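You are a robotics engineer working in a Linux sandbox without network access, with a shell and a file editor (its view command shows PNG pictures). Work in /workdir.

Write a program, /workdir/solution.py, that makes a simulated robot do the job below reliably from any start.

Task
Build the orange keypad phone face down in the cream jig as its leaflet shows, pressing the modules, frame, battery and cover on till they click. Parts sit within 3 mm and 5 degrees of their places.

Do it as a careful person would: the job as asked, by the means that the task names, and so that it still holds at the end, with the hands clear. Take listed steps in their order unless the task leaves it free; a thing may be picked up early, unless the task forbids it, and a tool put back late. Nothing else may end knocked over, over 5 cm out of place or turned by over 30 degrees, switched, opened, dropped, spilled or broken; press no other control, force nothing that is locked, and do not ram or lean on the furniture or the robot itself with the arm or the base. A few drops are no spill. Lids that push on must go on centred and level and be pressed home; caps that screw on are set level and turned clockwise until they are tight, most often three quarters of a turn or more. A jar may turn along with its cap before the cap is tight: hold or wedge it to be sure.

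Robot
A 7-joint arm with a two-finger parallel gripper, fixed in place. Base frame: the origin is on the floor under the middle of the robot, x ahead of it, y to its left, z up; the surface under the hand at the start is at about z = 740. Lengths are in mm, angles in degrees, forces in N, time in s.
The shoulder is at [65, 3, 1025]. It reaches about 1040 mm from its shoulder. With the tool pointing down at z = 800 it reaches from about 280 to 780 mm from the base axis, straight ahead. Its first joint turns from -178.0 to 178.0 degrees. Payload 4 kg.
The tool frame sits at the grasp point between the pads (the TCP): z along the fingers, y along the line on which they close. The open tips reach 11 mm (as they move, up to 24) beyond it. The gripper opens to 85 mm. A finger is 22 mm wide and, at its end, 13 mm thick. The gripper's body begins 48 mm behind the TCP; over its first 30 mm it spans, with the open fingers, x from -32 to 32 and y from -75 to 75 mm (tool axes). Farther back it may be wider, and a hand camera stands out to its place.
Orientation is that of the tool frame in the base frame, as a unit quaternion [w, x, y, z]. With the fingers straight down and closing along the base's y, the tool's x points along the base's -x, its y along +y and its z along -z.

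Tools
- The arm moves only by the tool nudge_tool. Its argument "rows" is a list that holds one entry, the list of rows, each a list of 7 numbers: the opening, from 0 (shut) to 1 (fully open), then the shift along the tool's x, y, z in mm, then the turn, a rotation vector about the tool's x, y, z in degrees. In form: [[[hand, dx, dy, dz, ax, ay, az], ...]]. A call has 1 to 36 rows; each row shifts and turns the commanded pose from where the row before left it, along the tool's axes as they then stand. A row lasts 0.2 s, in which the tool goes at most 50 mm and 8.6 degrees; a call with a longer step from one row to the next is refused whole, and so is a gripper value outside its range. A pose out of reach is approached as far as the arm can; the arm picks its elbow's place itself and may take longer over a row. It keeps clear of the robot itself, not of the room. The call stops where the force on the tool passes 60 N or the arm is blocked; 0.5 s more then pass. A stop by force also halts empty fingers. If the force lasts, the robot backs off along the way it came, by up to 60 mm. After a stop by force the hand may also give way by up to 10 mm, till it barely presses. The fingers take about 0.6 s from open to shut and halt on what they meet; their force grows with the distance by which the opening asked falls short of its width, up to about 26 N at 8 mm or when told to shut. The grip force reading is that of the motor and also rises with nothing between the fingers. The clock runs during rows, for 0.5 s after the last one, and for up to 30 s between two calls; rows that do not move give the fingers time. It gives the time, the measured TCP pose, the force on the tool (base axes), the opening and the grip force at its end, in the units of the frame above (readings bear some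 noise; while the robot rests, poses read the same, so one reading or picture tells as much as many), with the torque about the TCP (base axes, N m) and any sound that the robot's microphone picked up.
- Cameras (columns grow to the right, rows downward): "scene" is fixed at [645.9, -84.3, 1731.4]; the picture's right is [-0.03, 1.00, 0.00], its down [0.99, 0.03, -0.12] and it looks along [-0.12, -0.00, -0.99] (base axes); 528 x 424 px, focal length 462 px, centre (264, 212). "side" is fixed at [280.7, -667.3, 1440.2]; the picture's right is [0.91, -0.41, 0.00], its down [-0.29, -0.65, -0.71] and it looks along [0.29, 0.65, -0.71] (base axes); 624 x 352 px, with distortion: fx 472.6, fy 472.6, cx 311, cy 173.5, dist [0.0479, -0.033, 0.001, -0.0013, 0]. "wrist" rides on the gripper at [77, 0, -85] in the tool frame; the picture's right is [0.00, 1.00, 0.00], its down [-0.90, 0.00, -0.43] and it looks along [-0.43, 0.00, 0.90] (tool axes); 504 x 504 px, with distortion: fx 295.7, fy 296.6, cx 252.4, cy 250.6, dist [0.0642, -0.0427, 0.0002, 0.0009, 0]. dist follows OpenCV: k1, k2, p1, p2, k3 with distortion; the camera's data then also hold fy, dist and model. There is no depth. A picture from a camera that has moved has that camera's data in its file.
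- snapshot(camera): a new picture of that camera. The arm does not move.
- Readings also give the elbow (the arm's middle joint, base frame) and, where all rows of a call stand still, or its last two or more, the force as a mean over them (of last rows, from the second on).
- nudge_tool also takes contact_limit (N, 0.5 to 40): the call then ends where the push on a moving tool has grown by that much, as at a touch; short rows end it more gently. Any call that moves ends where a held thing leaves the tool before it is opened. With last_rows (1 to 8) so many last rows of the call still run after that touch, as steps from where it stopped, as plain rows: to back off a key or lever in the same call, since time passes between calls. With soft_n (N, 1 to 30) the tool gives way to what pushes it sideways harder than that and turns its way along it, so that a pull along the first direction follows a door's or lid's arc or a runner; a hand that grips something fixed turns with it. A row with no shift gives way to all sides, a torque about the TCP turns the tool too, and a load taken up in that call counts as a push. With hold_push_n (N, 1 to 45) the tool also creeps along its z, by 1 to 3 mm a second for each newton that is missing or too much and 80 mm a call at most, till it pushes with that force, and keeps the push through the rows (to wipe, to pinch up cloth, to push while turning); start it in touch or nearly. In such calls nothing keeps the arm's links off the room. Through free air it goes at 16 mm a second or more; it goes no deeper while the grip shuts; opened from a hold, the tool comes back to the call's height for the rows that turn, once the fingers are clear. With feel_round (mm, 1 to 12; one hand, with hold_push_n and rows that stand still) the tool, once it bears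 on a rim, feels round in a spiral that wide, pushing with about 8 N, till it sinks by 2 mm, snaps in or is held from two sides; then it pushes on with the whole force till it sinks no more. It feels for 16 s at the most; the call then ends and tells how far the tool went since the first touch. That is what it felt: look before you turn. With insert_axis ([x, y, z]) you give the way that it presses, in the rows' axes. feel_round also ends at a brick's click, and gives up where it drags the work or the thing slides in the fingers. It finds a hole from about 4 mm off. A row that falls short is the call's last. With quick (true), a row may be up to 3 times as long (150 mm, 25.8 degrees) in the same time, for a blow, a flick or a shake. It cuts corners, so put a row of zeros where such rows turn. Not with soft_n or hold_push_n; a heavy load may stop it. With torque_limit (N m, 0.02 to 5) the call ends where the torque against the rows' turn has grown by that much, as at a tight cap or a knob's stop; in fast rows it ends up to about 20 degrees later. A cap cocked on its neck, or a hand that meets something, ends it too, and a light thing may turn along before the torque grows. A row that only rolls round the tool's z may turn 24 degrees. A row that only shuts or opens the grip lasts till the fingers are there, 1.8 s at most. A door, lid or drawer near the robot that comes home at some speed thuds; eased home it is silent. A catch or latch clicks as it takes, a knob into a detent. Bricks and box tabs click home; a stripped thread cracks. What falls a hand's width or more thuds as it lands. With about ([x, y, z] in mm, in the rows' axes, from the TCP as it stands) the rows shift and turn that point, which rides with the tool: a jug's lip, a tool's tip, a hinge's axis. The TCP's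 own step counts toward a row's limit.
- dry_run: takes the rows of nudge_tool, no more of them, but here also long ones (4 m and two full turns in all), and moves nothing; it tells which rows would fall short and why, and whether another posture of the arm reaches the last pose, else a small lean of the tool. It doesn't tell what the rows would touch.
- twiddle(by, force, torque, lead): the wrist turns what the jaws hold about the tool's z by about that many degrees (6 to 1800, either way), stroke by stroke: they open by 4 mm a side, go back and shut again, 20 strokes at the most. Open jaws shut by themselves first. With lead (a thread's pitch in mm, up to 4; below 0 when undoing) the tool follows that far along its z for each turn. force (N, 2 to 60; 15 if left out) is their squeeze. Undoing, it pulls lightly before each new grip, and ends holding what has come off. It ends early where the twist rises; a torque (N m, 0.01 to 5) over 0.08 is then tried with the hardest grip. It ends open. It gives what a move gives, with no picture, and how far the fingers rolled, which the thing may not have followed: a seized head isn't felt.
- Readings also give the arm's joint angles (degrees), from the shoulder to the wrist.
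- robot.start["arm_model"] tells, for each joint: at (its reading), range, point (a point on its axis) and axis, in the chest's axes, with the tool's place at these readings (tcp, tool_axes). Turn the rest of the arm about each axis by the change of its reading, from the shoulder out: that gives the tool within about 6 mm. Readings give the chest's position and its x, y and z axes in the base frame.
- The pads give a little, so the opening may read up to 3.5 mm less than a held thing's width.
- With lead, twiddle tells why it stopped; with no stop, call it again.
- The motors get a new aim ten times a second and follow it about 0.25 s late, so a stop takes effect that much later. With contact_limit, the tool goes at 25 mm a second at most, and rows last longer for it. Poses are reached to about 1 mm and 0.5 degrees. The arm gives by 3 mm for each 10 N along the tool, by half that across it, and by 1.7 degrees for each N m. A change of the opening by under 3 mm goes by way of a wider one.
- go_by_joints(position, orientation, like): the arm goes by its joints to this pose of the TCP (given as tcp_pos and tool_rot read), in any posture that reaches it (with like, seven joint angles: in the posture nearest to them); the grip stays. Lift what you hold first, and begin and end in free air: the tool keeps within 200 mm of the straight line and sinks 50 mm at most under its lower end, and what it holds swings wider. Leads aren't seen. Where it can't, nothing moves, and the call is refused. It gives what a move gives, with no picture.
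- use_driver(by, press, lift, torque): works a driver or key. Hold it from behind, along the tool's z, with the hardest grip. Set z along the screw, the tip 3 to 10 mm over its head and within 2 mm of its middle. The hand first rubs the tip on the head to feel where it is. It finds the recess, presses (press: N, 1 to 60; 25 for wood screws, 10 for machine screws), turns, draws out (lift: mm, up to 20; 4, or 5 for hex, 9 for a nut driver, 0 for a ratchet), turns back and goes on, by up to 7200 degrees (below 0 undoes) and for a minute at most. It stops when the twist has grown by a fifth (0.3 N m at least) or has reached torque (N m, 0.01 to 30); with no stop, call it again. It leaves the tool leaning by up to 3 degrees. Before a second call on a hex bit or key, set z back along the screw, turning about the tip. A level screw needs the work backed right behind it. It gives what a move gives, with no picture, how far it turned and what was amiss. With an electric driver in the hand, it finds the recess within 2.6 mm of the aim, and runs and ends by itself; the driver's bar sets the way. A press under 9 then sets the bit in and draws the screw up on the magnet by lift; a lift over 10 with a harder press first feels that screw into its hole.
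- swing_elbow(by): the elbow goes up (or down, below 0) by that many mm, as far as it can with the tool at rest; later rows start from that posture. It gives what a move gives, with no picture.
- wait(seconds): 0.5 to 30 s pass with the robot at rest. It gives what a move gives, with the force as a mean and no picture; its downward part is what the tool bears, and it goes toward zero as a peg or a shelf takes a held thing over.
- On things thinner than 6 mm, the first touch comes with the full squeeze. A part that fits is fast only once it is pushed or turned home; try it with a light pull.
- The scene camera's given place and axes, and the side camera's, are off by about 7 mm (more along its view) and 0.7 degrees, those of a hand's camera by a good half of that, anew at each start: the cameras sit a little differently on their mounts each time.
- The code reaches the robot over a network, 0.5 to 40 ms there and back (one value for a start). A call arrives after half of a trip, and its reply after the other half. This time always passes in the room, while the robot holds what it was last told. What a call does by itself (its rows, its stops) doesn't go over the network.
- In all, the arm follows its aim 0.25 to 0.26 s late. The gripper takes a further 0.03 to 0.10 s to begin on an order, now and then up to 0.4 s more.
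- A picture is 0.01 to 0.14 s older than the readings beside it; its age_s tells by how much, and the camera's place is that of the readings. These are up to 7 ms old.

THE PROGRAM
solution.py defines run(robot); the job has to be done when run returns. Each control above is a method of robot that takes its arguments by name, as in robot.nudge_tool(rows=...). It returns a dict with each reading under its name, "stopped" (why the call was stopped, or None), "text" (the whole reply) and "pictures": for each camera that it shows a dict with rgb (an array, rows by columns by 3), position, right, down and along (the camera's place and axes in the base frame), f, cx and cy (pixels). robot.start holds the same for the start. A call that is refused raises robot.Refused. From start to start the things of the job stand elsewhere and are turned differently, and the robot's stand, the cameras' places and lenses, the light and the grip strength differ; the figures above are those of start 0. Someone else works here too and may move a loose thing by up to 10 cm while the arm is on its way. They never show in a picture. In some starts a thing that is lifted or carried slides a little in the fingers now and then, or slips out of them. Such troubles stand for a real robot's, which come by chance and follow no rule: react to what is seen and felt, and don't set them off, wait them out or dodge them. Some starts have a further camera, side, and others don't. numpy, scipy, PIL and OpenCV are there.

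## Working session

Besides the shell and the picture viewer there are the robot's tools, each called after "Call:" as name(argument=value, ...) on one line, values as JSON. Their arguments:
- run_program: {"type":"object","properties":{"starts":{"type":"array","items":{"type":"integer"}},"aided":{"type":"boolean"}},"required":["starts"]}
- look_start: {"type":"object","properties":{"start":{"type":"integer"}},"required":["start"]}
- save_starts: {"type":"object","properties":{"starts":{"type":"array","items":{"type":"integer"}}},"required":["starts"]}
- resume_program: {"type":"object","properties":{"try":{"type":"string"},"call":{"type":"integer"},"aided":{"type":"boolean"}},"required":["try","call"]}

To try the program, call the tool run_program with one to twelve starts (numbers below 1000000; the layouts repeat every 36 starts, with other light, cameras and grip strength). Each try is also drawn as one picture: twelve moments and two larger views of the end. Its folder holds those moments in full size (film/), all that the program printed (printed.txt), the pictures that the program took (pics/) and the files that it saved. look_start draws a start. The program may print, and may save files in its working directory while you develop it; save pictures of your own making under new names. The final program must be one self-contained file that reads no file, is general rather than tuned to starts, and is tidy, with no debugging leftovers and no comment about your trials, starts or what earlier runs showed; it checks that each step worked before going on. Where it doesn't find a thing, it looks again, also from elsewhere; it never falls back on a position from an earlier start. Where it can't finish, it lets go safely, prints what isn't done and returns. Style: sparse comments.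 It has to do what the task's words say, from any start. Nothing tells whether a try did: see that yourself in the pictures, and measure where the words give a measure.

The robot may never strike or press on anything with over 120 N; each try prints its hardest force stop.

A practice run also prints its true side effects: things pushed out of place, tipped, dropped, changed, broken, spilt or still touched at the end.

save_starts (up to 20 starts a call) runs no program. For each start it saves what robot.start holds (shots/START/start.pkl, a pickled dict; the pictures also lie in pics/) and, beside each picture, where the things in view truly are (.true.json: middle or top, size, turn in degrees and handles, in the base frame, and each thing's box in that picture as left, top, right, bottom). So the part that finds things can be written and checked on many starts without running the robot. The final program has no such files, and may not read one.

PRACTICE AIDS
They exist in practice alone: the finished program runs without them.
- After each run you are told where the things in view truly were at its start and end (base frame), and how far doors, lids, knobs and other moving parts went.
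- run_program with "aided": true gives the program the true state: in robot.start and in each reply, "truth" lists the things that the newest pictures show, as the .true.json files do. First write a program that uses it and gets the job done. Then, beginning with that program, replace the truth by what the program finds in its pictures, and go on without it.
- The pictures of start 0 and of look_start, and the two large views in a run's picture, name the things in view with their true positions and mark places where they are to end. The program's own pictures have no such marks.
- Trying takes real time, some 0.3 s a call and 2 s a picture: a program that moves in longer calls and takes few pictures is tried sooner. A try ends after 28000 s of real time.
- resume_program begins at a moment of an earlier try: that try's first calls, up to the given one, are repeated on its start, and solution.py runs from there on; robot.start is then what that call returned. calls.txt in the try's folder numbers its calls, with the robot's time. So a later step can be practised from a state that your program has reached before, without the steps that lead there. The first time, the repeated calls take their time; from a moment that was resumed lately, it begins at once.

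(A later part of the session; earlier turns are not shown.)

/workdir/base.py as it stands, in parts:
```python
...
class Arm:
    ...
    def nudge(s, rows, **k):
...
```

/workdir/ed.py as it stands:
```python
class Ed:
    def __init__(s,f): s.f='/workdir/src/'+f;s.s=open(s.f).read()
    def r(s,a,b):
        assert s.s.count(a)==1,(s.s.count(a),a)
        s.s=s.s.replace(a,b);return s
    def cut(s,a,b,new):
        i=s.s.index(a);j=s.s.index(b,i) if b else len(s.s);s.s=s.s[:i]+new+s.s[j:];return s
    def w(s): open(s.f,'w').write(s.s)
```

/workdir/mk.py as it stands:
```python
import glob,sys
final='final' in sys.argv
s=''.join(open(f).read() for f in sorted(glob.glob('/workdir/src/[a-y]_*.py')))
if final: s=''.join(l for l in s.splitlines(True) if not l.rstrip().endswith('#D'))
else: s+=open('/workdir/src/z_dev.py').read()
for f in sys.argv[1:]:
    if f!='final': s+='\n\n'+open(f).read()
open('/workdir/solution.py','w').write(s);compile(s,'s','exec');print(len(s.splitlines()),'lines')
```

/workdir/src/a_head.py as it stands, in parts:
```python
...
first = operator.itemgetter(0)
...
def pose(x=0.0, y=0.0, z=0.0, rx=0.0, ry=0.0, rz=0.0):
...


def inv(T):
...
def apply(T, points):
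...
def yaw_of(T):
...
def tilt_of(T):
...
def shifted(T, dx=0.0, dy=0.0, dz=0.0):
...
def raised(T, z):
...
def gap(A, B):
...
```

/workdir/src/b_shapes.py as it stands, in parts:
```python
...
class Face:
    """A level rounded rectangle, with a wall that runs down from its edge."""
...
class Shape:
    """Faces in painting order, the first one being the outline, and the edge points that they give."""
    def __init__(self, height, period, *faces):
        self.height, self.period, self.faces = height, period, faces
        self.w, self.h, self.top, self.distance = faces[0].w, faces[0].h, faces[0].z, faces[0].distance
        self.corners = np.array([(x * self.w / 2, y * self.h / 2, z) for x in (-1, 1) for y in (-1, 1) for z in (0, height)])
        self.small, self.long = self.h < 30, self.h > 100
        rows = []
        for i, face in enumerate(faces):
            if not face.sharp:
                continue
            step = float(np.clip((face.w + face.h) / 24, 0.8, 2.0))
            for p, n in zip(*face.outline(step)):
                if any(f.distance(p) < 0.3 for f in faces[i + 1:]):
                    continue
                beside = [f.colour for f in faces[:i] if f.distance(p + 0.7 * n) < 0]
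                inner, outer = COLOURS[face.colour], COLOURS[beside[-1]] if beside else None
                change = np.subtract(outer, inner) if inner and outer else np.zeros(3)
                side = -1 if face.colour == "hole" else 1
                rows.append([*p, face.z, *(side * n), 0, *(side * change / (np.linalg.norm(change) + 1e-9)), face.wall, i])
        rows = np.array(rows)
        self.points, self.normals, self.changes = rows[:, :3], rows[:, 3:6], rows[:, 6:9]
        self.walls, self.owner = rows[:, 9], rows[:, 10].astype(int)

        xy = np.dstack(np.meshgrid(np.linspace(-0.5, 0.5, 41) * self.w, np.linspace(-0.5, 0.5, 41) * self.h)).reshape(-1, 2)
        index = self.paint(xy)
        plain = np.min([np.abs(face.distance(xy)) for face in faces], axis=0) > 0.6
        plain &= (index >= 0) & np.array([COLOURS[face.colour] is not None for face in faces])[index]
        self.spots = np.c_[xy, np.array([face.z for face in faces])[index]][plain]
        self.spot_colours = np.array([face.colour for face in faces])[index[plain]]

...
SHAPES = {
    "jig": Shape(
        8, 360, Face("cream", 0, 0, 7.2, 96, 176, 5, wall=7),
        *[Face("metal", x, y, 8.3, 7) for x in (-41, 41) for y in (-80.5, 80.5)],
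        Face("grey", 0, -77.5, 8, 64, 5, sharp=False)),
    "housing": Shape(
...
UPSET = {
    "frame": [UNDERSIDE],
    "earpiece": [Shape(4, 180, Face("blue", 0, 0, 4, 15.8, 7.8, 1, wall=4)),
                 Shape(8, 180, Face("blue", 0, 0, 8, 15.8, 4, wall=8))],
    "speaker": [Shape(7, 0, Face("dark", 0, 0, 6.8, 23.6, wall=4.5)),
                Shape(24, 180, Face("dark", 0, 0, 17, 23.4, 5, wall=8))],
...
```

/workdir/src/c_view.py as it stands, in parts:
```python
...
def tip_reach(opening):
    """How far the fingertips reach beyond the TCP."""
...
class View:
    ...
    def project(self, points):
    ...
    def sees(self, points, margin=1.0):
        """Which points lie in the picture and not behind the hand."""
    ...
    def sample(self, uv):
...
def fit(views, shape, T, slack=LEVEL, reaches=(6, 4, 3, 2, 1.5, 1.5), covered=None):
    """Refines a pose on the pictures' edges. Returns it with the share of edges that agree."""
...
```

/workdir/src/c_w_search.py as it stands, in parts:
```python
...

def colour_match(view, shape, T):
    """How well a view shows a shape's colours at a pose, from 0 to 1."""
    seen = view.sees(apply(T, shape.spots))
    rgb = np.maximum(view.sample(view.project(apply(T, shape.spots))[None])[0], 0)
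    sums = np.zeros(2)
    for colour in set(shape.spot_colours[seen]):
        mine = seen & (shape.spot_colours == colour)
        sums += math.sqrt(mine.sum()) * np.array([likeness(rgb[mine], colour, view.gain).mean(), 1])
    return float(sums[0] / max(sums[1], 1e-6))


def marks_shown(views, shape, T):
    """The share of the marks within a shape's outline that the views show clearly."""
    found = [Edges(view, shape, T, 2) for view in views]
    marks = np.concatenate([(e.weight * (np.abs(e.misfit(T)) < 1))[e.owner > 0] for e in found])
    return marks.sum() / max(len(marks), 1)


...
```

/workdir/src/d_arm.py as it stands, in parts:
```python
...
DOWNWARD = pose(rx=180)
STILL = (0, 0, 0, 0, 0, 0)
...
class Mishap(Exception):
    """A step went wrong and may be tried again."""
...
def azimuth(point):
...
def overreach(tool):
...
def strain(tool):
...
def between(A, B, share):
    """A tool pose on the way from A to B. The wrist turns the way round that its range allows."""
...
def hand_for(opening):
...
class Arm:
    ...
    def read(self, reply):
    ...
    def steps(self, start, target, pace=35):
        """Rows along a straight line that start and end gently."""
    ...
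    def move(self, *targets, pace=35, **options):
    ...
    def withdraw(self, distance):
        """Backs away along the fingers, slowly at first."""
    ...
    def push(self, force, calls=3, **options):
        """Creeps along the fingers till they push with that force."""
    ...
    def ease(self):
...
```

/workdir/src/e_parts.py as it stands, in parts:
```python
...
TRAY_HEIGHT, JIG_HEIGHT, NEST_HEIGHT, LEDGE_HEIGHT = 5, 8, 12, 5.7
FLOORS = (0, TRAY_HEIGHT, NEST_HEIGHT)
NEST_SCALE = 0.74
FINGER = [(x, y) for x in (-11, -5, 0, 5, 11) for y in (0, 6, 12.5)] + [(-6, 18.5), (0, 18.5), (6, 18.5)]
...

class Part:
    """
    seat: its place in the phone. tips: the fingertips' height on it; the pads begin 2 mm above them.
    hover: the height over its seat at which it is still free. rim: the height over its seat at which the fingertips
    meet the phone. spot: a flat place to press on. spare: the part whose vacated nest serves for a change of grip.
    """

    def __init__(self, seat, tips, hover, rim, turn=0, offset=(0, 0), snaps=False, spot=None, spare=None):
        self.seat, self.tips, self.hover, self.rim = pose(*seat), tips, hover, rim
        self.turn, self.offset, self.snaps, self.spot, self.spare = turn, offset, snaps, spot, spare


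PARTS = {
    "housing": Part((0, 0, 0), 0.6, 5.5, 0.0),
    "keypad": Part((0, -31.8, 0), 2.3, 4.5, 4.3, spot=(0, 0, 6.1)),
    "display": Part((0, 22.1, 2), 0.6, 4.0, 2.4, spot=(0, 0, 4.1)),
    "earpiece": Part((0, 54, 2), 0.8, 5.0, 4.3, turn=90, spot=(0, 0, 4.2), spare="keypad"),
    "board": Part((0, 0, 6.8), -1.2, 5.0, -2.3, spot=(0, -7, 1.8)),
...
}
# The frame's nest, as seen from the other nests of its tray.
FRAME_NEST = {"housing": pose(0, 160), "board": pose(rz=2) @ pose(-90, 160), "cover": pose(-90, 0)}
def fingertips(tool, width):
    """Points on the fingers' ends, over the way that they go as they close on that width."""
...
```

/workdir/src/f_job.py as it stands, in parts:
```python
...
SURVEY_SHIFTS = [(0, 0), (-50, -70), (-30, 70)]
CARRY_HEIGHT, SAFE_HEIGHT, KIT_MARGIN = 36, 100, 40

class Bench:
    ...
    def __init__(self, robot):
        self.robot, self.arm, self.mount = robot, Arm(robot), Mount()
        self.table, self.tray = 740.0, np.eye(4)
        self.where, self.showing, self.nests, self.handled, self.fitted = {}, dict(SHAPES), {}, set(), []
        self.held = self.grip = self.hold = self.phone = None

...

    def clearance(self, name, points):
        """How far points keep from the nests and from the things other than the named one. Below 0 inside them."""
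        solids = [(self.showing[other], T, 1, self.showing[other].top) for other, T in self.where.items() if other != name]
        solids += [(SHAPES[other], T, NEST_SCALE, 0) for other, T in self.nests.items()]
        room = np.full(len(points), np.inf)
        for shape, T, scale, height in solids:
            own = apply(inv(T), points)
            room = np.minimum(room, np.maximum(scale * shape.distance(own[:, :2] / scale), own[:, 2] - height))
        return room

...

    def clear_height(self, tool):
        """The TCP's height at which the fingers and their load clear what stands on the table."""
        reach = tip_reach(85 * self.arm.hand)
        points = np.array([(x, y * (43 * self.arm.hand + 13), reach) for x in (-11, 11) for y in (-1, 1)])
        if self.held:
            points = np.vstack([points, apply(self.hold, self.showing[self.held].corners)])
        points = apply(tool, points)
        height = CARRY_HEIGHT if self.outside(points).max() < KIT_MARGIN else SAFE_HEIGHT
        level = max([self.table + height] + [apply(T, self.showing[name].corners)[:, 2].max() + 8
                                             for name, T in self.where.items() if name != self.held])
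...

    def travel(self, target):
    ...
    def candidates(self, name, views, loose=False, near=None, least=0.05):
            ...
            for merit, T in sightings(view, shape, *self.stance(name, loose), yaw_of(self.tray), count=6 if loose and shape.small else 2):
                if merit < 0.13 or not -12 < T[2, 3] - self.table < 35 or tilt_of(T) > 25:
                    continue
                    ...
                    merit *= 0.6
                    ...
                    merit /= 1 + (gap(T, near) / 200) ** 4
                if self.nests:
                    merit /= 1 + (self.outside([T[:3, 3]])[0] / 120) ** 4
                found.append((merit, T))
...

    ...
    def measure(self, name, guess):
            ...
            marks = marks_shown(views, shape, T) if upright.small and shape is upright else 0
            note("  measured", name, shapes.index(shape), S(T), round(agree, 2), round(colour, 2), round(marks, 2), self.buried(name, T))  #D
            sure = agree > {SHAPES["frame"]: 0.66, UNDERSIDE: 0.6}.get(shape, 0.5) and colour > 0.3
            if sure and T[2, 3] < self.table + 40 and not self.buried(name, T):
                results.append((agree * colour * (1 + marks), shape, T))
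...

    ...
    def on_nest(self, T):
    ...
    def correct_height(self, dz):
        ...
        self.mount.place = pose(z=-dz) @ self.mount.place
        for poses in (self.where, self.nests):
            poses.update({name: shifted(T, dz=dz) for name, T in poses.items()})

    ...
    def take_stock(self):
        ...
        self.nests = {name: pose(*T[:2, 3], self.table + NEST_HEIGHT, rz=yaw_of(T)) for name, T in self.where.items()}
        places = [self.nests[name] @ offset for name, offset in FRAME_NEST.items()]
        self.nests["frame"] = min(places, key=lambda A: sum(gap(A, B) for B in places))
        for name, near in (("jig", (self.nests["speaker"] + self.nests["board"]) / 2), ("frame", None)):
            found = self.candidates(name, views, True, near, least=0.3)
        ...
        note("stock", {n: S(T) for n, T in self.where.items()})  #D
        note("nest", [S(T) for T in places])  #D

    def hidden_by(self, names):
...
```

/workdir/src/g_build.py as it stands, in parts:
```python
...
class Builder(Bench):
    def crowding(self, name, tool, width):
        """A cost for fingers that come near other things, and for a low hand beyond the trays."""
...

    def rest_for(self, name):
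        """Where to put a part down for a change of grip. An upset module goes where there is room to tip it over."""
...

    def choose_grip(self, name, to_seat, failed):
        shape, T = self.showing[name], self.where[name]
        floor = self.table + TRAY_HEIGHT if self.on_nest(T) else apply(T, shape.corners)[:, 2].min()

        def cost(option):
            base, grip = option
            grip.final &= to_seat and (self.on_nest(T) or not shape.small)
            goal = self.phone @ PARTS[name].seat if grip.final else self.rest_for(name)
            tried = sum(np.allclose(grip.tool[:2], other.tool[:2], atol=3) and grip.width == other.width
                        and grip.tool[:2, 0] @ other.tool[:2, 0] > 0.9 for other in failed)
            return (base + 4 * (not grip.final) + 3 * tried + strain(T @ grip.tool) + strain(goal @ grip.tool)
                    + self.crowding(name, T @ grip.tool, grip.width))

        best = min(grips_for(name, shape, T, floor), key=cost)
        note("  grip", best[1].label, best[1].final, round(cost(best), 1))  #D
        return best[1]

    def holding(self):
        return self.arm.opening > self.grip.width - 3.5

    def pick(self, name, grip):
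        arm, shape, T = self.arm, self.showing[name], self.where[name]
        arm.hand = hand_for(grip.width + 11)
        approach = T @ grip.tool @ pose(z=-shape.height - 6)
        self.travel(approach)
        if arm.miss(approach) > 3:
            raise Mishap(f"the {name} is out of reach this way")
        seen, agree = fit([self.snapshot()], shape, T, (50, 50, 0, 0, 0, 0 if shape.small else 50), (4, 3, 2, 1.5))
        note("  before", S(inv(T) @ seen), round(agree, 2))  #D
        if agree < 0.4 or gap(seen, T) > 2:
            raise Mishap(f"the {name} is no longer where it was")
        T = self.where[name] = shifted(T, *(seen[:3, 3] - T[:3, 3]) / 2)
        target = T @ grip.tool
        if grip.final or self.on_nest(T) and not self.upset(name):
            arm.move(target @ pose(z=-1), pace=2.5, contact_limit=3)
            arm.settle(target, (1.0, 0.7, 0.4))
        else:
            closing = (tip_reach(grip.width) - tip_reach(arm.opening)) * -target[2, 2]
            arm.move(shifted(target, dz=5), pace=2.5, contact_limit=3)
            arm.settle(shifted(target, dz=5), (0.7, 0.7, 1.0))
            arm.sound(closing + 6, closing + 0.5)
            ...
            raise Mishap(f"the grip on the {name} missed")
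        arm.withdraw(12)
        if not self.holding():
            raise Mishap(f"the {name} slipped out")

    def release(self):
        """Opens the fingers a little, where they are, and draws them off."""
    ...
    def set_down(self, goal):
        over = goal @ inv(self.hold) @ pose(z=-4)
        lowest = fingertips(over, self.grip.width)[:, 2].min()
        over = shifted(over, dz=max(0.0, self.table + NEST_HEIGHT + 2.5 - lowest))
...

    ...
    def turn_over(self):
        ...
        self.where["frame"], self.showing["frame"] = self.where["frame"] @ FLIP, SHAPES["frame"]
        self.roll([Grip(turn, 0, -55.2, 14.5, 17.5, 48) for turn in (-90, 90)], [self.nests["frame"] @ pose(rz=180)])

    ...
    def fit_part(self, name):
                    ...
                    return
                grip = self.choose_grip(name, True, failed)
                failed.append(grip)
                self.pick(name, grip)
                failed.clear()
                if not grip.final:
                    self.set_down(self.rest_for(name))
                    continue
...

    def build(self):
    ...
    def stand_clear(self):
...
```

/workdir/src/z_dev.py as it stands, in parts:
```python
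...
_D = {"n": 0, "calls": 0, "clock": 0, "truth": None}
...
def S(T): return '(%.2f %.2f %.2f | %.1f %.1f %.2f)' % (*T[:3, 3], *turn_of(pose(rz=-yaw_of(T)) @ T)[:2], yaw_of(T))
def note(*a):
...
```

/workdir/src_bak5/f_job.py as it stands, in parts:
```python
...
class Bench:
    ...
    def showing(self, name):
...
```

```bash
cd /workdir; cp -r src src_bak6; python - <<'E'
from ed import Ed
e=Ed('c_w_search.py')
e.cut('def colour_match','def marks_shown','''def colour_match(view, shape, T):
    """How well a view shows a shape's colours at a pose, from 0 to 1. A small part has to show that of its body."""
    seen = view.sees(apply(T, shape.spots))
    rgb = np.maximum(view.sample(view.project(apply(T, shape.spots))[None])[0], 0)
    shown = {colour: likeness(rgb[seen & (shape.spot_colours == colour)], colour, view.gain)
             for colour in set(shape.spot_colours[seen])}
    if shape.faces[0].colour not in shown:
        return 0.0
    match = np.average([spots.mean() for spots in shown.values()], weights=[len(spots) ** 0.5 for spots in shown.values()])
    return float(min(match, 2 * shown[shape.faces[0].colour].mean()) if shape.small else match)


''').w()

e=Ed('e_parts.py')
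e.cut('NEST_SCALE = 0.74','class Part:','''# Points on a finger, over the way that it closes: across it, outward from the part, and up from its tip.
FINGER = np.array([(x, y, 0) for x in (-11, -5.5, 0, 5.5, 11) for y in (0, 4.5, 9, 13)]
                  + [(x, y, z) for x in (-7, 0, 7) for y, z in ((18.5, 0), (22, 15), (32, 30))])
PAD = np.array([(x, -2.5, z) for x in range(-9, 10, 3) for z in np.arange(0, 6, 0.2)])


def on_fingers(points, tool, width):
    """Places points given like FINGER on both fingers of a tool that closes on a width."""
    return np.array([apply(tool, (points + (0, width / 2, -tip_reach(width))) * (1, side, -1)) for side in (-1, 1)])


class Grip:
    """The pads close across a width, with their tips at x, y, z of the part. A final grip serves to fit it."""

    def __init__(self, turn, x, y, z, width, lean, roll=0.0, final=False):
        self.tool = pose(x, y, z, rz=90 + turn) @ pose(rx=roll) @ pose(ry=-lean) @ pose(z=tip_reach(width)) @ DOWNWARD
        self.width, self.final = width, final
        self.label = (turn, *(round(float(v), 1) for v in (x, y, z, width, lean, roll)))  #D

    def bite(self, shape):
        """How far the fingers reach down over the part's sides."""
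        pads = on_fingers(PAD, self.tool, self.width)
        touching = (shape.distance(pads[..., :2]) < 0) & (pads[..., 2] < shape.top)
        return float((touching * PAD[:, 2]).max(axis=1).min())

    def likeness(self, other):
        same_line = abs(self.tool[:3, 1] @ other.tool[:3, 1]) > 0.9 and gap(self.tool, other.tool) < 10
        return same_line * (1 + np.allclose(self.tool[:3, :3], other.tool[:3, :3], atol=0.1))


''')
e.cut("# The frame's nest",None,'''# The two trays, with the places of some of their nests.
TRAYS = {
    Shape(5, 180, Face("grey", 0, 0, 5, 170, 272, wall=5)):
        {"keypad": pose(-40, -95, rz=3), "display": pose(40, -95, rz=-4), "battery": pose(40, -10, rz=4)},
    Shape(5, 180, Face("grey", 0, 0, 5, 180, 312, wall=5)):
        {"housing": pose(-45, -80), "board": pose(45, -80, rz=-2), "cover": pose(45, 80), "frame": pose(-45, 80)},
}
PEDESTALS = {name: Face("grey", 0, 0, 0, 0.72 * SHAPES[name].w, 0.72 * SHAPES[name].h) for name in PARTS}


def grip_places(name, shape):
    """Where the pads may close on a part, as (cost, turn, x, y, width, final)."""
    part, upright = PARTS[name], shape is SHAPES[name]
    if shape.long:
        for y, turn in itertools.product((0, -20, 20, -38, 38, -54, 54), (0, 180)):
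            final = upright and not turn and (not y or name in ("frame", "cover") and abs(y) < 40)
            yield abs(y) / 20 + turn / 180, turn, 0, y, shape.w, final
    else:
        if upright:
            yield 0, part.turn, *part.offset, shape.h if part.turn == 90 else shape.w, True
        for turn in range(-180, 180, 90 if shape.period else 30):
            width, length = (shape.h, shape.w) if turn % 180 and shape.period else (shape.w, shape.h if shape.period else 6)
            for share in (0, -0.3, 0.3, -0.55, 0.55, -0.8, 0.8):
                yield 1 + 3 * abs(share), turn, *apply(pose(rz=turn), (0, share * (length / 2 + 8), 0))[:2], width, False
    if shape is SHAPES["frame"]:
        yield from [(3, turn, 0, -55.2, 17.5, False) for turn in (-90, 90)]
        yield from [(5, turn, x, -10, 7.5, False) for x in (-24.2, 24.2) for turn in (0, 180)]


def grips_for(name, shape, T):
    """The ways to take a part that lies at T, as (cost, grip), the plainest first."""
    ways = []
    for cost, turn, x, y, width, final in grip_places(name, shape):
        slope = np.degrees(np.arctan2(inv(T @ pose(rz=90 + turn))[:2, 2], T[2, 2])).round()
        for lean, roll in itertools.product({0, -4, 4, -8, 8, -12, 12, -slope[0]}, {0, *np.clip(-slope[1] / [1, 2], -15, 15)}):
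            tips = PARTS[name].tips if final else min(PARTS[name].tips, 0.6)
            if name == "frame":
                tips = LEDGE_HEIGHT + 0.3 + 0.2 * abs(lean) * (width < shape.w)
            direct = final and not lean and not roll
            ways.append((cost + 4 * (not direct) + min(abs(lean), 15) / 3 + abs(roll) / 6, turn, x, y, tips, width, lean, roll, direct))
    for cost, *way in sorted(ways, key=first):
        yield cost, Grip(*way)
''').w()

e=Ed('f_job.py')
e.r('KIT_MARGIN = 36, 100, 40','KIT_MARGIN = 36, 100, 23')
e.r('''        self.where, self.showing, self.nests, self.handled, self.fitted = {}, dict(SHAPES), {}, set(), []
''','''        self.where, self.nests, self.trays = {}, {}, {}
        self.showing, self.handled, self.fitted = dict(SHAPES), set(), []
''')
e.cut('    def clearance','    def clear_height','''    def floor_at(self, name, points, margin=1.5):
        """The height of what lies under or over points, apart from the named thing. Things count as larger by margin."""
        solids = [(shape.faces[0], T) for shape, T in self.trays.items()]
        solids += [(PEDESTALS[other], T) for other, T in self.nests.items()]
        solids += [(self.showing[other].faces[0], T) for other, T in self.where.items() if other != name]
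        floor = np.full(points.shape[:-1], self.table)
        for face, T in solids:
            own = apply(inv(T), points)
            distance = face.distance(own[..., :2])
            top = face.z - 2.5 * (distance < -3.5) * (face is SHAPES["housing"].faces[0])
            floor = np.maximum(floor, (distance < margin) * (points[..., 2] + (top - own[..., 2]) / max(T[2, 2], 0.5)))
        return floor

    def buried(self, name, shape, T):
        """Whether a small part would lie inside something else, whose own features must have passed for it."""
        middle = apply(T, (0, 0, shape.height / 2))
        return shape.small and self.floor_at(name, middle, -0.5) > middle[2] + 0.5

    def outside(self, points):
        """How far each point lies outside the ground that the kit takes up."""
        kit = [p for shape, T in self.trays.items() for p in apply(T, shape.corners)]
        kit = kit or apply(self.tray, [(x, y, 0) for x in (-105, 105) for y in (-105, 105)])
        hull = cv2.convexHull(np.float32(kit)[:, :2].copy())
        return np.array([max(0.0, -cv2.pointPolygonTest(hull, (x, y), True)) for x, y, _ in points])

''')
e.r('tilt_of(T) > 25','tilt_of(T) > 40')
e.r('''                if self.nests:
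                    merit /= 1 + (self.outside([T[:3, 3]])[0] / 120) ** 4''','''                if self.trays:
                    merit /= 1 + (self.outside([T[:3, 3]])[0] / 110) ** 4''')
e.r('round(marks, 2), self.buried(name, T))','round(marks, 2), self.buried(name, shape, T))')
e.r('and not self.buried(name, T):','and not self.buried(name, shape, T):')
e.r('for poses in (self.where, self.nests):','for poses in (self.where, self.nests, self.trays):')
e.cut('''        places = [self.nests[name] @ offset''','''        for name, near in (("jig"''','''        for shape, places in TRAYS.items():
            seeds = [shifted(self.nests[name], dz=-NEST_HEIGHT) @ inv(place) for name, place in places.items() if name in self.nests]
            fits = [fit(views, shape, seed) for seed in seeds]
            T = self.trays[shape] = max(fits, key=lambda item: item[1] - 0.01 * min(gap(item[0], seed) for seed in seeds))[0]
            note("tray", [(S(T), round(a, 2)) for T, a in fits], [S(T) for T in seeds])  #D
            self.nests.update({name: shifted(T @ place, dz=NEST_HEIGHT) for name, place in places.items() if name not in self.nests})
''')
e.r('''        note("nest", [S(T) for T in places])  #D
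''','')
e.w()

e=Ed('g_build.py')
e.cut('    def crowding','    def rest_for','''    def trespass(self, tool, width):
        """A cost for a hand that is low over the ground beyond the trays."""
        hand = apply(tool, [(x, y * (49 + 0.35 * width), -44) for x in (-32, 32) for y in (-1, 1)] + [(95, 0, -70)])
        low = np.clip((self.table + SAFE_HEIGHT - 10 - hand[:, 2]) / 15, 0, 1)
        return max(0.0, ((self.outside(hand) - KIT_MARGIN) * low).max()) / 4

''')
e.cut('    def choose_grip','    def pick','''    def choose_grip(self, name, to_seat, failed):
        """The best grip on a part where it lies. The fingers stay above whatever is beside it."""
        shape, T, best = self.showing[name], self.where[name], (np.inf, None)
        for cost, grip in grips_for(name, shape, T):
            if cost > best[0]:
                break
            fingers = on_fingers(FINGER, T @ grip.tool, grip.width)
            lift = max(0.0, (self.floor_at(name, fingers) + 0.3 - fingers[..., 2]).max())
            grip.tool = inv(T) @ shifted(T @ grip.tool, dz=lift)
            if grip.final and not (to_seat and lift < 0.2 and (self.on_nest(T) or not shape.small)):
                grip.final, cost = False, cost + 4
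            cost += lift / 2 + 2 * max(0.0, 3.2 - grip.bite(shape)) ** 2 + 2 * sum(map(grip.likeness, failed))
            if cost < best[0]:
                goal = self.phone @ PARTS[name].seat if grip.final else self.rest_for(name)
                cost += strain(T @ grip.tool) + strain(goal @ grip.tool) + self.trespass(T @ grip.tool, grip.width)
                best = min(best, (cost, grip), key=first)
        note("  grip", best[1].label, best[1].final, "cost", round(best[0], 1), "bite", round(best[1].bite(shape), 1))  #D
        return best[1]

    def awkwardness(self, name, T):
        """A cost for a part that would lie at about T: where the ground is uneven, or leaves the fingers no room."""
        shape = self.showing[name]
        T = pose(*T[:2, 3], rz=yaw_of(T))
        under = self.floor_at(name, apply(T, shape.grid))
        sides = [apply(T, on_fingers(FINGER[:20], Grip(0, 0, y * shape.h, 0, shape.w, 0).tool, shape.w)) for y in (-0.42, 0, 0.42)]
        bite = np.median(under) + shape.top - 0.3 - self.floor_at(name, np.array(sides)).max(axis=(1, 2)).min()
        return (under.max() - np.median(under) + 2 * np.clip(3.2 - bite, 0, 4) ** 2
                + max(0.0, self.outside(apply(T, shape.corners)).max() - KIT_MARGIN) / 4)

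    def drag(self, name):
        """Draws a part that gives the fingers no hold to a better place, with their tips on its top."""
        arm, shape, T = self.arm, self.showing[name], self.where[name]
        spot = apply(T, (*(PARTS[name].spot or (0, 0))[:2], shape.top))
        tool = pose(*spot, rz=azimuth(spot)) @ pose(z=tip_reach(0)) @ DOWNWARD
        body = np.vstack([apply(T, shape.grid), *on_fingers(FINGER[:20], tool, 0)])

        def blocked(shift):
            return (self.floor_at(name, body + shift, 0) - body[:, 2]).max()

        ways, at_first = [], max(0.0, blocked(0))
        for angle in np.radians(yaw_of(T) + np.arange(0, 360, 22.5)):
            for distance in range(6, 130, 6):
                shift = distance * np.array([math.cos(angle), math.sin(angle), 0])
                if distance > 6 and blocked(shift) > at_first + 1 or overreach(shifted(tool, *shift)):
                    break
                ways.append((self.awkwardness(name, shifted(T, *shift)) + distance / 25 + 10 * (blocked(shift) > at_first + 1), shift))
        cost, shift = min(ways, key=first, default=(0, np.zeros(3)))
        note("  drag", shift, round(cost, 1), round(self.awkwardness(name, T), 1))  #D
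        arm.hand = 0.0
        self.travel(shifted(tool, dz=6 + 15 * math.tan(math.radians(tilt_of(T)))))
        arm.push(2.5, calls=4)
        start = arm.pose
        arm.nudge(arm.steps(arm.aim, shifted(arm.aim, *shift), pace=2), hold_push_n=2.5, contact_limit=6)
        self.where[name] = shifted(T, *(arm.pose - start)[:2, 3])
        arm.ease()
        arm.withdraw(12)

    def holding(self):
        return self.arm.opening > max(self.grip.width - 3.5, 0.4 * self.grip.width)

''')
e.r('''        arm.withdraw(12)
        if not self.holding():
            raise Mishap(f"the {name} slipped out")

    def release''','''        self.lift(name)

    def lift(self, name):
        arm, start = self.arm, self.arm.aim
        arm.withdraw(12)
        if not self.holding():
            raise Mishap(f"the {name} slipped out")
        if not self.grip.final:
            arm.nudge([STILL] * 5)
            note("  weigh", arm.force)  #D
            if arm.force[2] < -1:
                arm.move(start, pace=2, soft_n=30)
                self.release()
                raise Mishap(f"the fingers caught more than the {name}")

    def release''')
e.r("lowest = fingertips(over, self.grip.width)[:, 2].min()","lowest = on_fingers(FINGER, over, self.grip.width)[..., 2].min()")
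e.r('''[self.nests["frame"] @ pose(rz=180)])''','''[place @ pose(rz=turn) for place in (self.nests["frame"], jig) for turn in (180, 0)])''')
e.r('''                grip = self.choose_grip(name, True, failed)
                failed.append(grip)
''','''                grip = self.choose_grip(name, True, failed)
                failed.append(grip)
                if not SHAPES[name].small and len(failed) % 3 == (1 if grip.bite(self.showing[name]) < 0.7 else 0):
                    self.drag(name)
                    continue
''')
e.w()
Ed('b_shapes.py').r('''        self.small, self.long''','''        self.grid = np.array([(x * self.w, y * self.h, 0) for x in np.linspace(-0.5, 0.5, 5) for y in np.linspace(-0.5, 0.5, 11)])
        self.small, self.long''').w()
E
grep -n "fingertips\|NEST_SCALE\|clearance\|crowding\|FRAME_NEST" src/*.py
```

```text
src/c_view.py:9:    """How far the fingertips reach beyond the TCP."""
src/d_arm.py:164:        """Height of the fingertips."""
src/e_parts.py:39:    seat: its place in the phone. tips: the fingertips' height on it; the pads begin 2 mm above them.
src/e_parts.py:40:    hover: the height over its seat at which it is still free. rim: the height over its seat at which the fingertips
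```

```bash
cd /workdir; cat > x10.py <<'E'
NAMES={'front housing':'housing','rubber keypad':'keypad','display module':'display','earpiece':'earpiece','main board':'board','round loudspeaker':'speaker','camera block':'camera','torch lamp':'lamp','buzzer motor':'buzzer','middle frame':'frame','block battery':'battery','battery cover':'cover'}
_np = note_picture
def note_picture(bench, reply):
    _np(bench, reply); _D["truth"] = reply.get("truth")
class Dropper(Builder):
    dropped = ()
    def locate(self, name):
        T = super().locate(name)
        if name in self.dropped:
            t = [x for x in _D["truth"] or [] if NAMES.get(x["name"]) == name]
            if t: note("  TRUE", t[0]["centre"], t[0]["yaw"], t[0]["tilt"], t[0]["foot_top_z"])
        return T
    def travel(self, target):
        name = self.held
        if not name or self.phone is None or name in self.dropped: return super().travel(target)
        self.dropped += (name,)
        arm = self.arm
        ends = arm.aim, target
        level = max(self.clear_height(between(*ends, share)) for share in np.linspace(0, 1, 9))
        P = [arm.aim, *[raised(tool, level) for tool in ends], target]
        legs = [arm.steps(a, b, 25) for a, b in zip(P, P[1:])]
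        rows = sum(legs, [])
        # by distance along the way
        d = np.cumsum([np.linalg.norm(r[:3]) for r in rows])
        k = int(np.searchsorted(d, self.rng.uniform(0, d[-1] - 8)))
        k = max(0, k - 1)
        h = hand_for(self.grip.width + 3.5)
        rows = [[arm.hand if i < k else h, *map(float, r)] for i, r in enumerate((rows + [STILL] * 4)[:k + 4])][-36:] if k + 4 <= 36 else None
        if rows is None: return super().travel(target)
        arm.read(self.robot.nudge_tool(rows=[rows])); arm.aim = arm.pose.copy(); arm.hand = 0.0
        arm.read(self.robot.nudge_tool(rows=[[[0.0, 0, 0, -10, 0, 0, 0]] + [[0.0, *STILL]] * 2])); arm.aim = arm.pose.copy()
        note("  DROP", name, k, arm.opening)
        raise Mishap("dropped")
    def fit_part(self, name):
        try:
            super().fit_part(name)
        except Unfinished as why:
            print("FAILED", why)
            if name in ("housing", "board", "frame"): raise
def print(*a):
    note("PRINT", *a)
    if "FAILED" in a or "Stopped" in a[0].__str__() or "built" in a[0].__str__(): builtins.print(*a)
def run(robot):
    b = Dropper(robot)
    b.rng = np.random.default_rng(int(robot.start['pictures']['wrist']['rgb'].sum()))
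    try:
        b.build(); print("built")
    except (Mishap, Unfinished, robot.Refused) as why:
        print(f"Stopped: {why}")
    b.stand_clear()
E
python mk.py x10.py
cat > t11.py <<'E'
from dev import *
b=Builder.__new__(Builder);b.table=740.;b.tray=pose(550,-250,rz=-91);b.showing=dict(SHAPES);b.fitted=['housing','keypad'];b.handled=set()
trays=list(TRAYS);b.trays={trays[0]:pose(564,-285,740,rz=-91),trays[1]:pose(575,26,740,rz=-92)}
b.nests={n:shifted(b.trays[s]@p,dz=12) for s,d in TRAYS.items() for n,p in d.items()}
for n,p in dict(earpiece=(-55,40,5),speaker=(-40,-20,0),camera=(0,70,6),lamp=(52,70,0),buzzer=(-55,90,-5)).items(): b.nests[n]=b.trays[trays[0]]@pose(p[0],p[1],12,rz=p[2])
b.where=dict(b.nests);b.where['frame']=shifted(b.nests['frame'],dz=-4.5);b.where['jig']=pose(565,-115,740,rz=-90);b.phone=shifted(b.where['jig'],dz=8)
for n in PARTS:
    t0=time.time();b.choose_grip(n,True,[]);print(n,round(time.time()-t0,2))
b.where['buzzer']=pose(577.8,-189.2,740,rz=-163.7);b.showing['buzzer']=UPSET['buzzer'][0]
F=[]
for k in range(4):
    t0=time.time();F.append(b.choose_grip('buzzer',True,F));print(time.time()-t0)
for n in PARTS: b.where[n]=b.phone@PARTS[n].seat
b.where['cover']=pose(595,-63,753.5,rz=-90)@pose(ry=0);b.where['cover']=pose(595,-63,753.5,rz=-90)@pose(ry=-28)
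t0=time.time();b.choose_grip('cover',True,[]);print(time.time()-t0)
class A:
    def __getattr__(s,k): raise StopIteration
b.arm=A()
def tr(x): raise StopIteration
b.travel=tr
try: b.drag('cover')
except StopIteration: print(time.time()-t0)
E
python t11.py
```

```text
1518 lines
  grip (0, 0.0, 0.0, 0.6, 56.0, 0.0, 0.0) True cost 0.1 bite 3.8
housing 0.0
  grip (0, 0.0, 0.0, 2.3, 40.0, 0.0, 0.0) True cost 0.0 bite 3.6
keypad 0.0
  grip (0, 0.0, 0.0, 0.6, 40.0, 0.0, 0.0) True cost 0.0 bite 3.4
display 0.0
  grip (90, 0.0, 0.0, 0.8, 7.8, 0.0, 0.0) True cost 0.0 bite 3.2
earpiece 0.0
  grip (0, 0.0, 0.0, -1.2, 50.6, 0.0, 0.0) True cost 2.0 bite 2.2
board 0.0
  grip (0, 0.0, 0.0, 2.2, 23.4, 0.0, 0.0) True cost 2.0 bite 2.2
speaker 0.01
  grip (0, 0.0, 0.0, 0.7, 18.2, 0.0, 0.0) True cost 0.0 bite 3.4
buzzer 0.0
  grip (0, 0.0, 2.0, 1.9, 11.7, 0.0, 0.0) True cost 0.0 bite 3.6
camera 0.0
  grip (-55, 3.3, 2.3, 2.8, 13.3, 0.0, 0.0) True cost 0.5 bite 5.0
lamp 0.01
  grip (0, 0.0, 0.0, 6.0, 56.0, 0.0, 0.0) True cost 0.1 bite 5.8
frame 0.0
  grip (0, 0.0, 0.0, 5.4, 39.8, 0.0, 0.0) True cost 0.0 bite 3.4
battery 0.0
  grip (0, 0.0, 0.0, 0.8, 56.0, 0.0, 0.0) True cost 0.3 bite 2.8
cover 0.0
  grip (0, 0.0, 0.0, 0.6, 18.2, 12.0, 0.0) False cost 17.3 bite 1.4
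0.2719752788543701
  grip (-180, 0.0, 0.0, 0.6, 18.2, -12.0, 0.0) False cost 19.5 bite 1.4
0.30575013160705566
  grip (0, 0.0, -9.1, 0.6, 18.2, -12.0, 0.0) False cost 22.8 bite 1.6
0.39740610122680664
  grip (-180, 0.0, -9.1, 0.6, 18.2, 12.0, 0.0) False cost 25.1 bite 1.6
0.30473923683166504
  grip (0, 0.0, 0.0, 0.8, 56.0, 0.0, 15.0) False cost 30.6 bite 0.0
0.4488179683685303
  drag [-25.46 -25.46   0.  ] 3.7 52.2
1.8680670261383057
```

```bash
cd /workdir; python - <<'E'
from ed import Ed
e=Ed('e_parts.py')
e.r('''            for share in (0, -0.3, 0.3, -0.55, 0.55, -0.8, 0.8):
                yield 1 + 3 * abs(share), turn, *apply(pose(rz=turn), (0, share * (length / 2 + 8), 0))[:2], width, False
''','''            for share, skew in itertools.product((0, -0.3, 0.3, -0.55, 0.55, -0.8, 0.8), skews):
                x, y, _ = apply(pose(rz=turn + skew), (0, share * (length / 2 + 8), 0))
                yield 1 + 3 * abs(share) + abs(skew) / 5, turn + skew, x, y, width, False
''')
e.r('''        for turn in range(-180, 180, 90 if shape.period else 30):
''','''        skews = (0, -15, 15) if shape.small and shape.period else (0,)
        for turn in range(-180, 180, 90 if shape.period else 30):
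''')
e.r('''        for lean, roll in itertools.product({0, -4, 4, -8, 8, -12, 12, -slope[0]}, {0, *np.clip(-slope[1] / [1, 2], -15, 15)}):
''','''        leans = {0, -4, 4, -8, 8, -12, 12, -slope[0], *((-25, 25) if shape.small else ())}
        for lean, roll in itertools.product(leans, {0, *np.clip(-slope[1] / [1, 2], -15, 15)}):
''')
e.w()
e=Ed('g_build.py')
e.cut('    def awkwardness','    def drag','''    def awkwardness(self, name, T):
        """A cost for a part that is drawn to T: where it can't sink flat on the ground, or leaves the fingers no room."""
        shape, flat = self.showing[name], pose(*T[:2, 3], rz=yaw_of(T))
        under = self.floor_at(name, apply(flat, shape.grid))
        level = min(np.median(under), apply(T, shape.grid)[:, 2].min() + 1)
        beside = [on_fingers(FINGERTIP, flat @ Grip(0, 0, y * shape.h, 0, shape.w, 0).tool, shape.w) for y in (-0.42, 0, 0.42)]
        bite = level + shape.top - 0.3 - self.floor_at(name, np.array(beside)).max(axis=(1, 2)).min()
        return (under.max() - level + 2 * np.clip(3.2 - bite, 0, 4) ** 2
                + max(0.0, self.outside(apply(T, shape.corners)).max() - KIT_MARGIN) / 4)

''')
e.r('FINGER[:20]','FINGERTIP').w()
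e=Ed('e_parts.py')
e.cut('FINGER = np','PAD =','''FINGERTIP = np.array([(x, y, 0) for x in (-11, -5.5, 0, 5.5, 11) for y in (0, 4.5, 9, 13)])
FINGER = np.vstack([FINGERTIP, [(x, y, z) for x in (-7, 0, 7) for y, z in ((18.5, 0), (22, 15), (32, 30))]])
''').w()
E
python t11.py | tail -12; python mk.py x10.py
```

```text
  grip (-195, -0.9, -3.3, 0.6, 18.2, 0.0, 0.0) False cost 8.9 bite 4.2
0.14203929901123047
  grip (-15, -0.9, -3.3, 0.6, 18.2, 0.0, 0.0) False cost 10.9 bite 4.2
0.30314064025878906
  grip (-195, -0.9, -3.3, 0.6, 18.2, 0.0, 0.0) False cost 14.9 bite 4.2
0.7436952590942383
  grip (-15, -0.9, -3.3, 0.6, 18.2, 0.0, 0.0) False cost 16.9 bite 4.2
1.0615158081054688
  grip (0, 0.0, 0.0, 0.8, 56.0, 0.0, 15.0) False cost 30.6 bite 0.0
0.3936431407928467
  drag [99.78 41.33  0.  ] 16.8 55.8
1.2749006748199463
1521 lines
```

Call:
run_program(starts=[33,34,35,2], aided=true)

```text
start 33: the program ran to its end; ended at 1266 s after 772 calls; force stops 0; side effects: none; picture: runs/030_start33/film.png
truly, at the start (base frame, mm): front housing middle [522.0, 258.0, 757.0], turned -81.0 degrees; rubber keypad middle [466.0, -120.0, 755.0], turned -74.0 degrees; display module middle [484.0, -198.0, 754.0], turned -81.0 degrees; earpiece middle [594.0, -74.0, 754.0], turned -72.0 degrees; main board middle [537.0, 169.0, 754.0], turned -83.0 degrees; round loudspeaker middle [539.0, -102.0, 755.0], turned -77.0 degrees; camera block middle [636.0, -121.0, 756.0], turned -71.0 degrees; torch lamp middle [647.0, -171.0, 756.0], turned -77.0 degrees; buzzer motor middle [642.0, -63.0, 755.0], turned -82.0 degrees; middle frame middle [551.0, 63.0, 756.0], turned -88.0 degrees; block battery middle [567.0, -178.0, 757.0], turned -73.0 degrees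; battery cover middle [695.0, 195.0, 754.0], turned -81.0 degrees; push button middle [505.0, 405.0, 757.0], turned -90.0 degrees; port bung middle [471.0, 439.0, 757.0], turned -87.0 degrees; charge display middle [539.0, 443.0, 757.0], turned -94.0 degrees; shell board middle [609.0, 227.0, 746.0], turned -81.0 degrees
truly, at the end (base frame, mm): front housing middle [565.0, 35.0, 753.0], turned -90.0 degrees; rubber keypad middle [533.0, 35.0, 751.0], turned -90.0 degrees; display module middle [587.0, 34.0, 752.0], turned -90.0 degrees; earpiece middle [619.0, 34.0, 752.0], turned -90.0 degrees; main board middle [561.0, 100.0, 747.0], turned -79.0 degrees; round loudspeaker middle [539.0, -102.0, 755.0], turned -77.0 degrees; camera block middle [636.0, -121.0, 756.0], turned -71.0 degrees; torch lamp middle [647.0, -171.0, 756.0], turned -77.0 degrees; buzzer motor middle [642.0, -63.0, 755.0], turned -82.0 degrees; middle frame middle [678.0, 284.0, 756.0], turned -80.0 degrees; block battery middle [567.0, -178.0, 757.0], turned -73.0 degrees; battery cover middle [695.0, 195.0, 753.0], turned -81.0 degrees; shell board middle [609.0, 227.0, 746.0], turned -81.0 degrees; module board middle [567.0, -137.0, 746.0], turned -77.0 degrees; power bank sleeve middle [685.0, 395.0, 781.0], turned -87.0 degrees; keypad phone leaflet middle [936.0, 120.0, 873.0], turned -77.0 degrees
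FAILED the board could not be fitted
Stopped: the board could not be fitted

start 34: the program ran to its end; ended at 3124 s after 1842 calls; force stops 0; side effects: none; picture: runs/030_start34/film.png
truly, at the start (base frame, mm): front housing middle [504.0, 206.0, 757.0], turned -85.0 degrees; rubber keypad middle [481.0, -162.0, 755.0], turned -80.0 degrees; display module middle [490.0, -242.0, 754.0], turned -87.0 degrees; earpiece middle [613.0, -131.0, 754.0], turned -78.0 degrees; main board middle [512.0, 116.0, 754.0], turned -87.0 degrees; round loudspeaker middle [555.0, -153.0, 755.0], turned -83.0 degrees; camera block middle [649.0, -182.0, 756.0], turned -77.0 degrees; torch lamp middle [656.0, -234.0, 756.0], turned -83.0 degrees; buzzer motor middle [663.0, -125.0, 755.0], turned -88.0 degrees; middle frame middle [462.0, -9.0, 754.0], turned 118.0 degrees; block battery middle [575.0, -232.0, 757.0], turned -79.0 degrees; battery cover middle [671.0, 131.0, 754.0], turned -85.0 degrees; module board middle [580.0, -191.0, 746.0], turned -83.0 degrees
truly, at the end (base frame, mm): front housing middle [565.0, -16.0, 753.0], turned -90.0 degrees; rubber keypad middle [533.0, -16.0, 751.0], turned -90.0 degrees; display module middle [587.0, -16.0, 752.0], turned -90.0 degrees; earpiece middle [619.0, -16.0, 752.0], turned -90.0 degrees; main board middle [565.0, -16.0, 756.0], turned -90.0 degrees; round loudspeaker middle [591.0, -16.0, 759.0], turned -112.0 degrees; camera block middle [614.0, -8.0, 761.0], turned -93.0 degrees; torch lamp middle [615.0, -26.0, 760.0], turned -91.0 degrees; buzzer motor middle [512.0, -16.0, 759.0], turned -89.0 degrees; middle frame middle [565.0, -16.0, 760.0], turned -90.0 degrees; block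 battery middle [547.0, -16.0, 763.0], turned -90.0 degrees; battery cover middle [565.0, -16.0, 767.0], turned -90.0 degrees; module board middle [579.0, -193.0, 746.0], turned -83.0 degrees; shell board middle [587.0, 168.0, 746.0], turned -85.0 degrees; power bank sleeve middle [685.0, 345.0, 781.0], turned -87.0 degrees; port bung middle [471.0, 389.0, 757.0], turned -87.0 degrees
FAILED the camera could not be fitted
built

start 35: the program ran to its end; ended at 1325 s after 756 calls; force stops 0; side effects: none; picture: runs/030_start35/film.png
truly, at the start (base frame, mm): front housing middle [541.0, 234.0, 757.0], turned -89.0 degrees; rubber keypad middle [485.0, -161.0, 755.0], turned -92.0 degrees; display module middle [479.0, -240.0, 754.0], turned -99.0 degrees; earpiece middle [621.0, -157.0, 754.0], turned -90.0 degrees; main board middle [542.0, 144.0, 754.0], turned -91.0 degrees; round loudspeaker middle [560.0, -167.0, 755.0], turned -95.0 degrees; camera block middle [646.0, -214.0, 756.0], turned -89.0 degrees; torch lamp middle [642.0, -266.0, 756.0], turned -95.0 degrees; buzzer motor middle [671.0, -161.0, 755.0], turned -100.0 degrees; middle frame middle [633.0, -45.0, 754.0], turned 177.0 degrees; block battery middle [563.0, -247.0, 757.0], turned -91.0 degrees; battery cover middle [702.0, 146.0, 754.0], turned -89.0 degrees; module board middle [577.0, -208.0, 746.0], turned -95.0 degrees; shell board middle [621.0, 190.0, 746.0], turned -89.0 degrees
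truly, at the end (base frame, mm): front housing middle [565.0, -15.0, 753.0], turned -90.0 degrees; rubber keypad middle [533.0, -15.0, 751.0], turned -90.0 degrees; display module middle [587.0, -15.0, 752.0], turned -90.0 degrees; earpiece middle [619.0, -15.0, 752.0], turned -90.0 degrees; main board middle [526.0, 59.0, 742.0], turned -90.0 degrees; round loudspeaker middle [560.0, -167.0, 755.0], turned -95.0 degrees; camera block middle [647.0, -214.0, 756.0], turned -89.0 degrees; torch lamp middle [642.0, -266.0, 756.0], turned -95.0 degrees; buzzer motor middle [671.0, -161.0, 755.0], turned -100.0 degrees; middle frame middle [699.0, 235.0, 756.0], turned -89.0 degrees; block battery middle [564.0, -247.0, 757.0], turned -91.0 degrees; battery cover middle [702.0, 146.0, 753.0], turned -89.0 degrees; shell board middle [621.0, 190.0, 746.0], turned -89.0 degrees; module board middle [577.0, -208.0, 746.0], turned -95.0 degrees; push button middle [505.0, 355.0, 757.0], turned -90.0 degrees; power bank sleeve middle [685.0, 345.0, 781.0], turned -87.0 degrees
FAILED the board could not be fitted
Stopped: the board could not be fitted

start 2: the program ran to its end; ended at 2754 s after 1592 calls; force stops 0; side effects: kp speaker on the floor; picture: runs/030_start2/film.png
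truly, at the start (base frame, mm): front housing middle [591.0, 239.0, 757.0], turned -91.0 degrees; rubber keypad middle [611.0, -90.0, 755.0], turned -81.0 degrees; display module middle [619.0, -170.0, 754.0], turned -88.0 degrees; earpiece middle [744.0, -62.0, 754.0], turned -79.0 degrees; main board middle [588.0, 149.0, 754.0], turned -93.0 degrees; round loudspeaker middle [686.0, -83.0, 755.0], turned -84.0 degrees; camera block middle [779.0, -113.0, 756.0], turned -78.0 degrees; torch lamp middle [784.0, -165.0, 756.0], turned -84.0 degrees; buzzer motor middle [794.0, -57.0, 755.0], turned -89.0 degrees; middle frame middle [759.0, 267.0, 757.0], turned -1.0 degrees; block battery middle [704.0, -161.0, 757.0], turned -80.0 degrees; battery cover middle [748.0, 145.0, 754.0], turned -91.0 degrees; module board middle [710.0, -120.0, 746.0], turned -84.0 degrees
truly, at the end (base frame, mm): front housing middle [665.0, 34.0, 753.0], turned -90.0 degrees; rubber keypad middle [632.0, 35.0, 751.0], turned -90.0 degrees; display module middle [687.0, 34.0, 752.0], turned -90.0 degrees; earpiece middle [719.0, 34.0, 752.0], turned -90.0 degrees; main board middle [665.0, 34.0, 756.0], turned -90.0 degrees; round loudspeaker middle [218.0, 94.0, 12.0], turned -1.0 degrees; camera block middle [715.0, 45.0, 760.0], turned -89.0 degrees; torch lamp middle [714.0, 24.0, 760.0], turned -87.0 degrees; buzzer motor middle [612.0, 34.0, 759.0], turned -90.0 degrees; middle frame middle [665.0, 34.0, 760.0], turned -91.0 degrees; block battery middle [647.0, 34.0, 763.0], turned -91.0 degrees; battery cover middle [665.0, 34.0, 767.0], turned -90.0 degrees; shell board middle [670.0, 192.0, 746.0], turned -91.0 degrees; module board middle [710.0, -120.0, 746.0],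 turned -84.0 degrees; keypad phone leaflet middle [992.0, 115.0, 873.0], turned -84.0 degrees; push button middle [605.0, 405.0, 757.0], turned -90.0 degrees
FAILED the speaker could not be fitted
built
```

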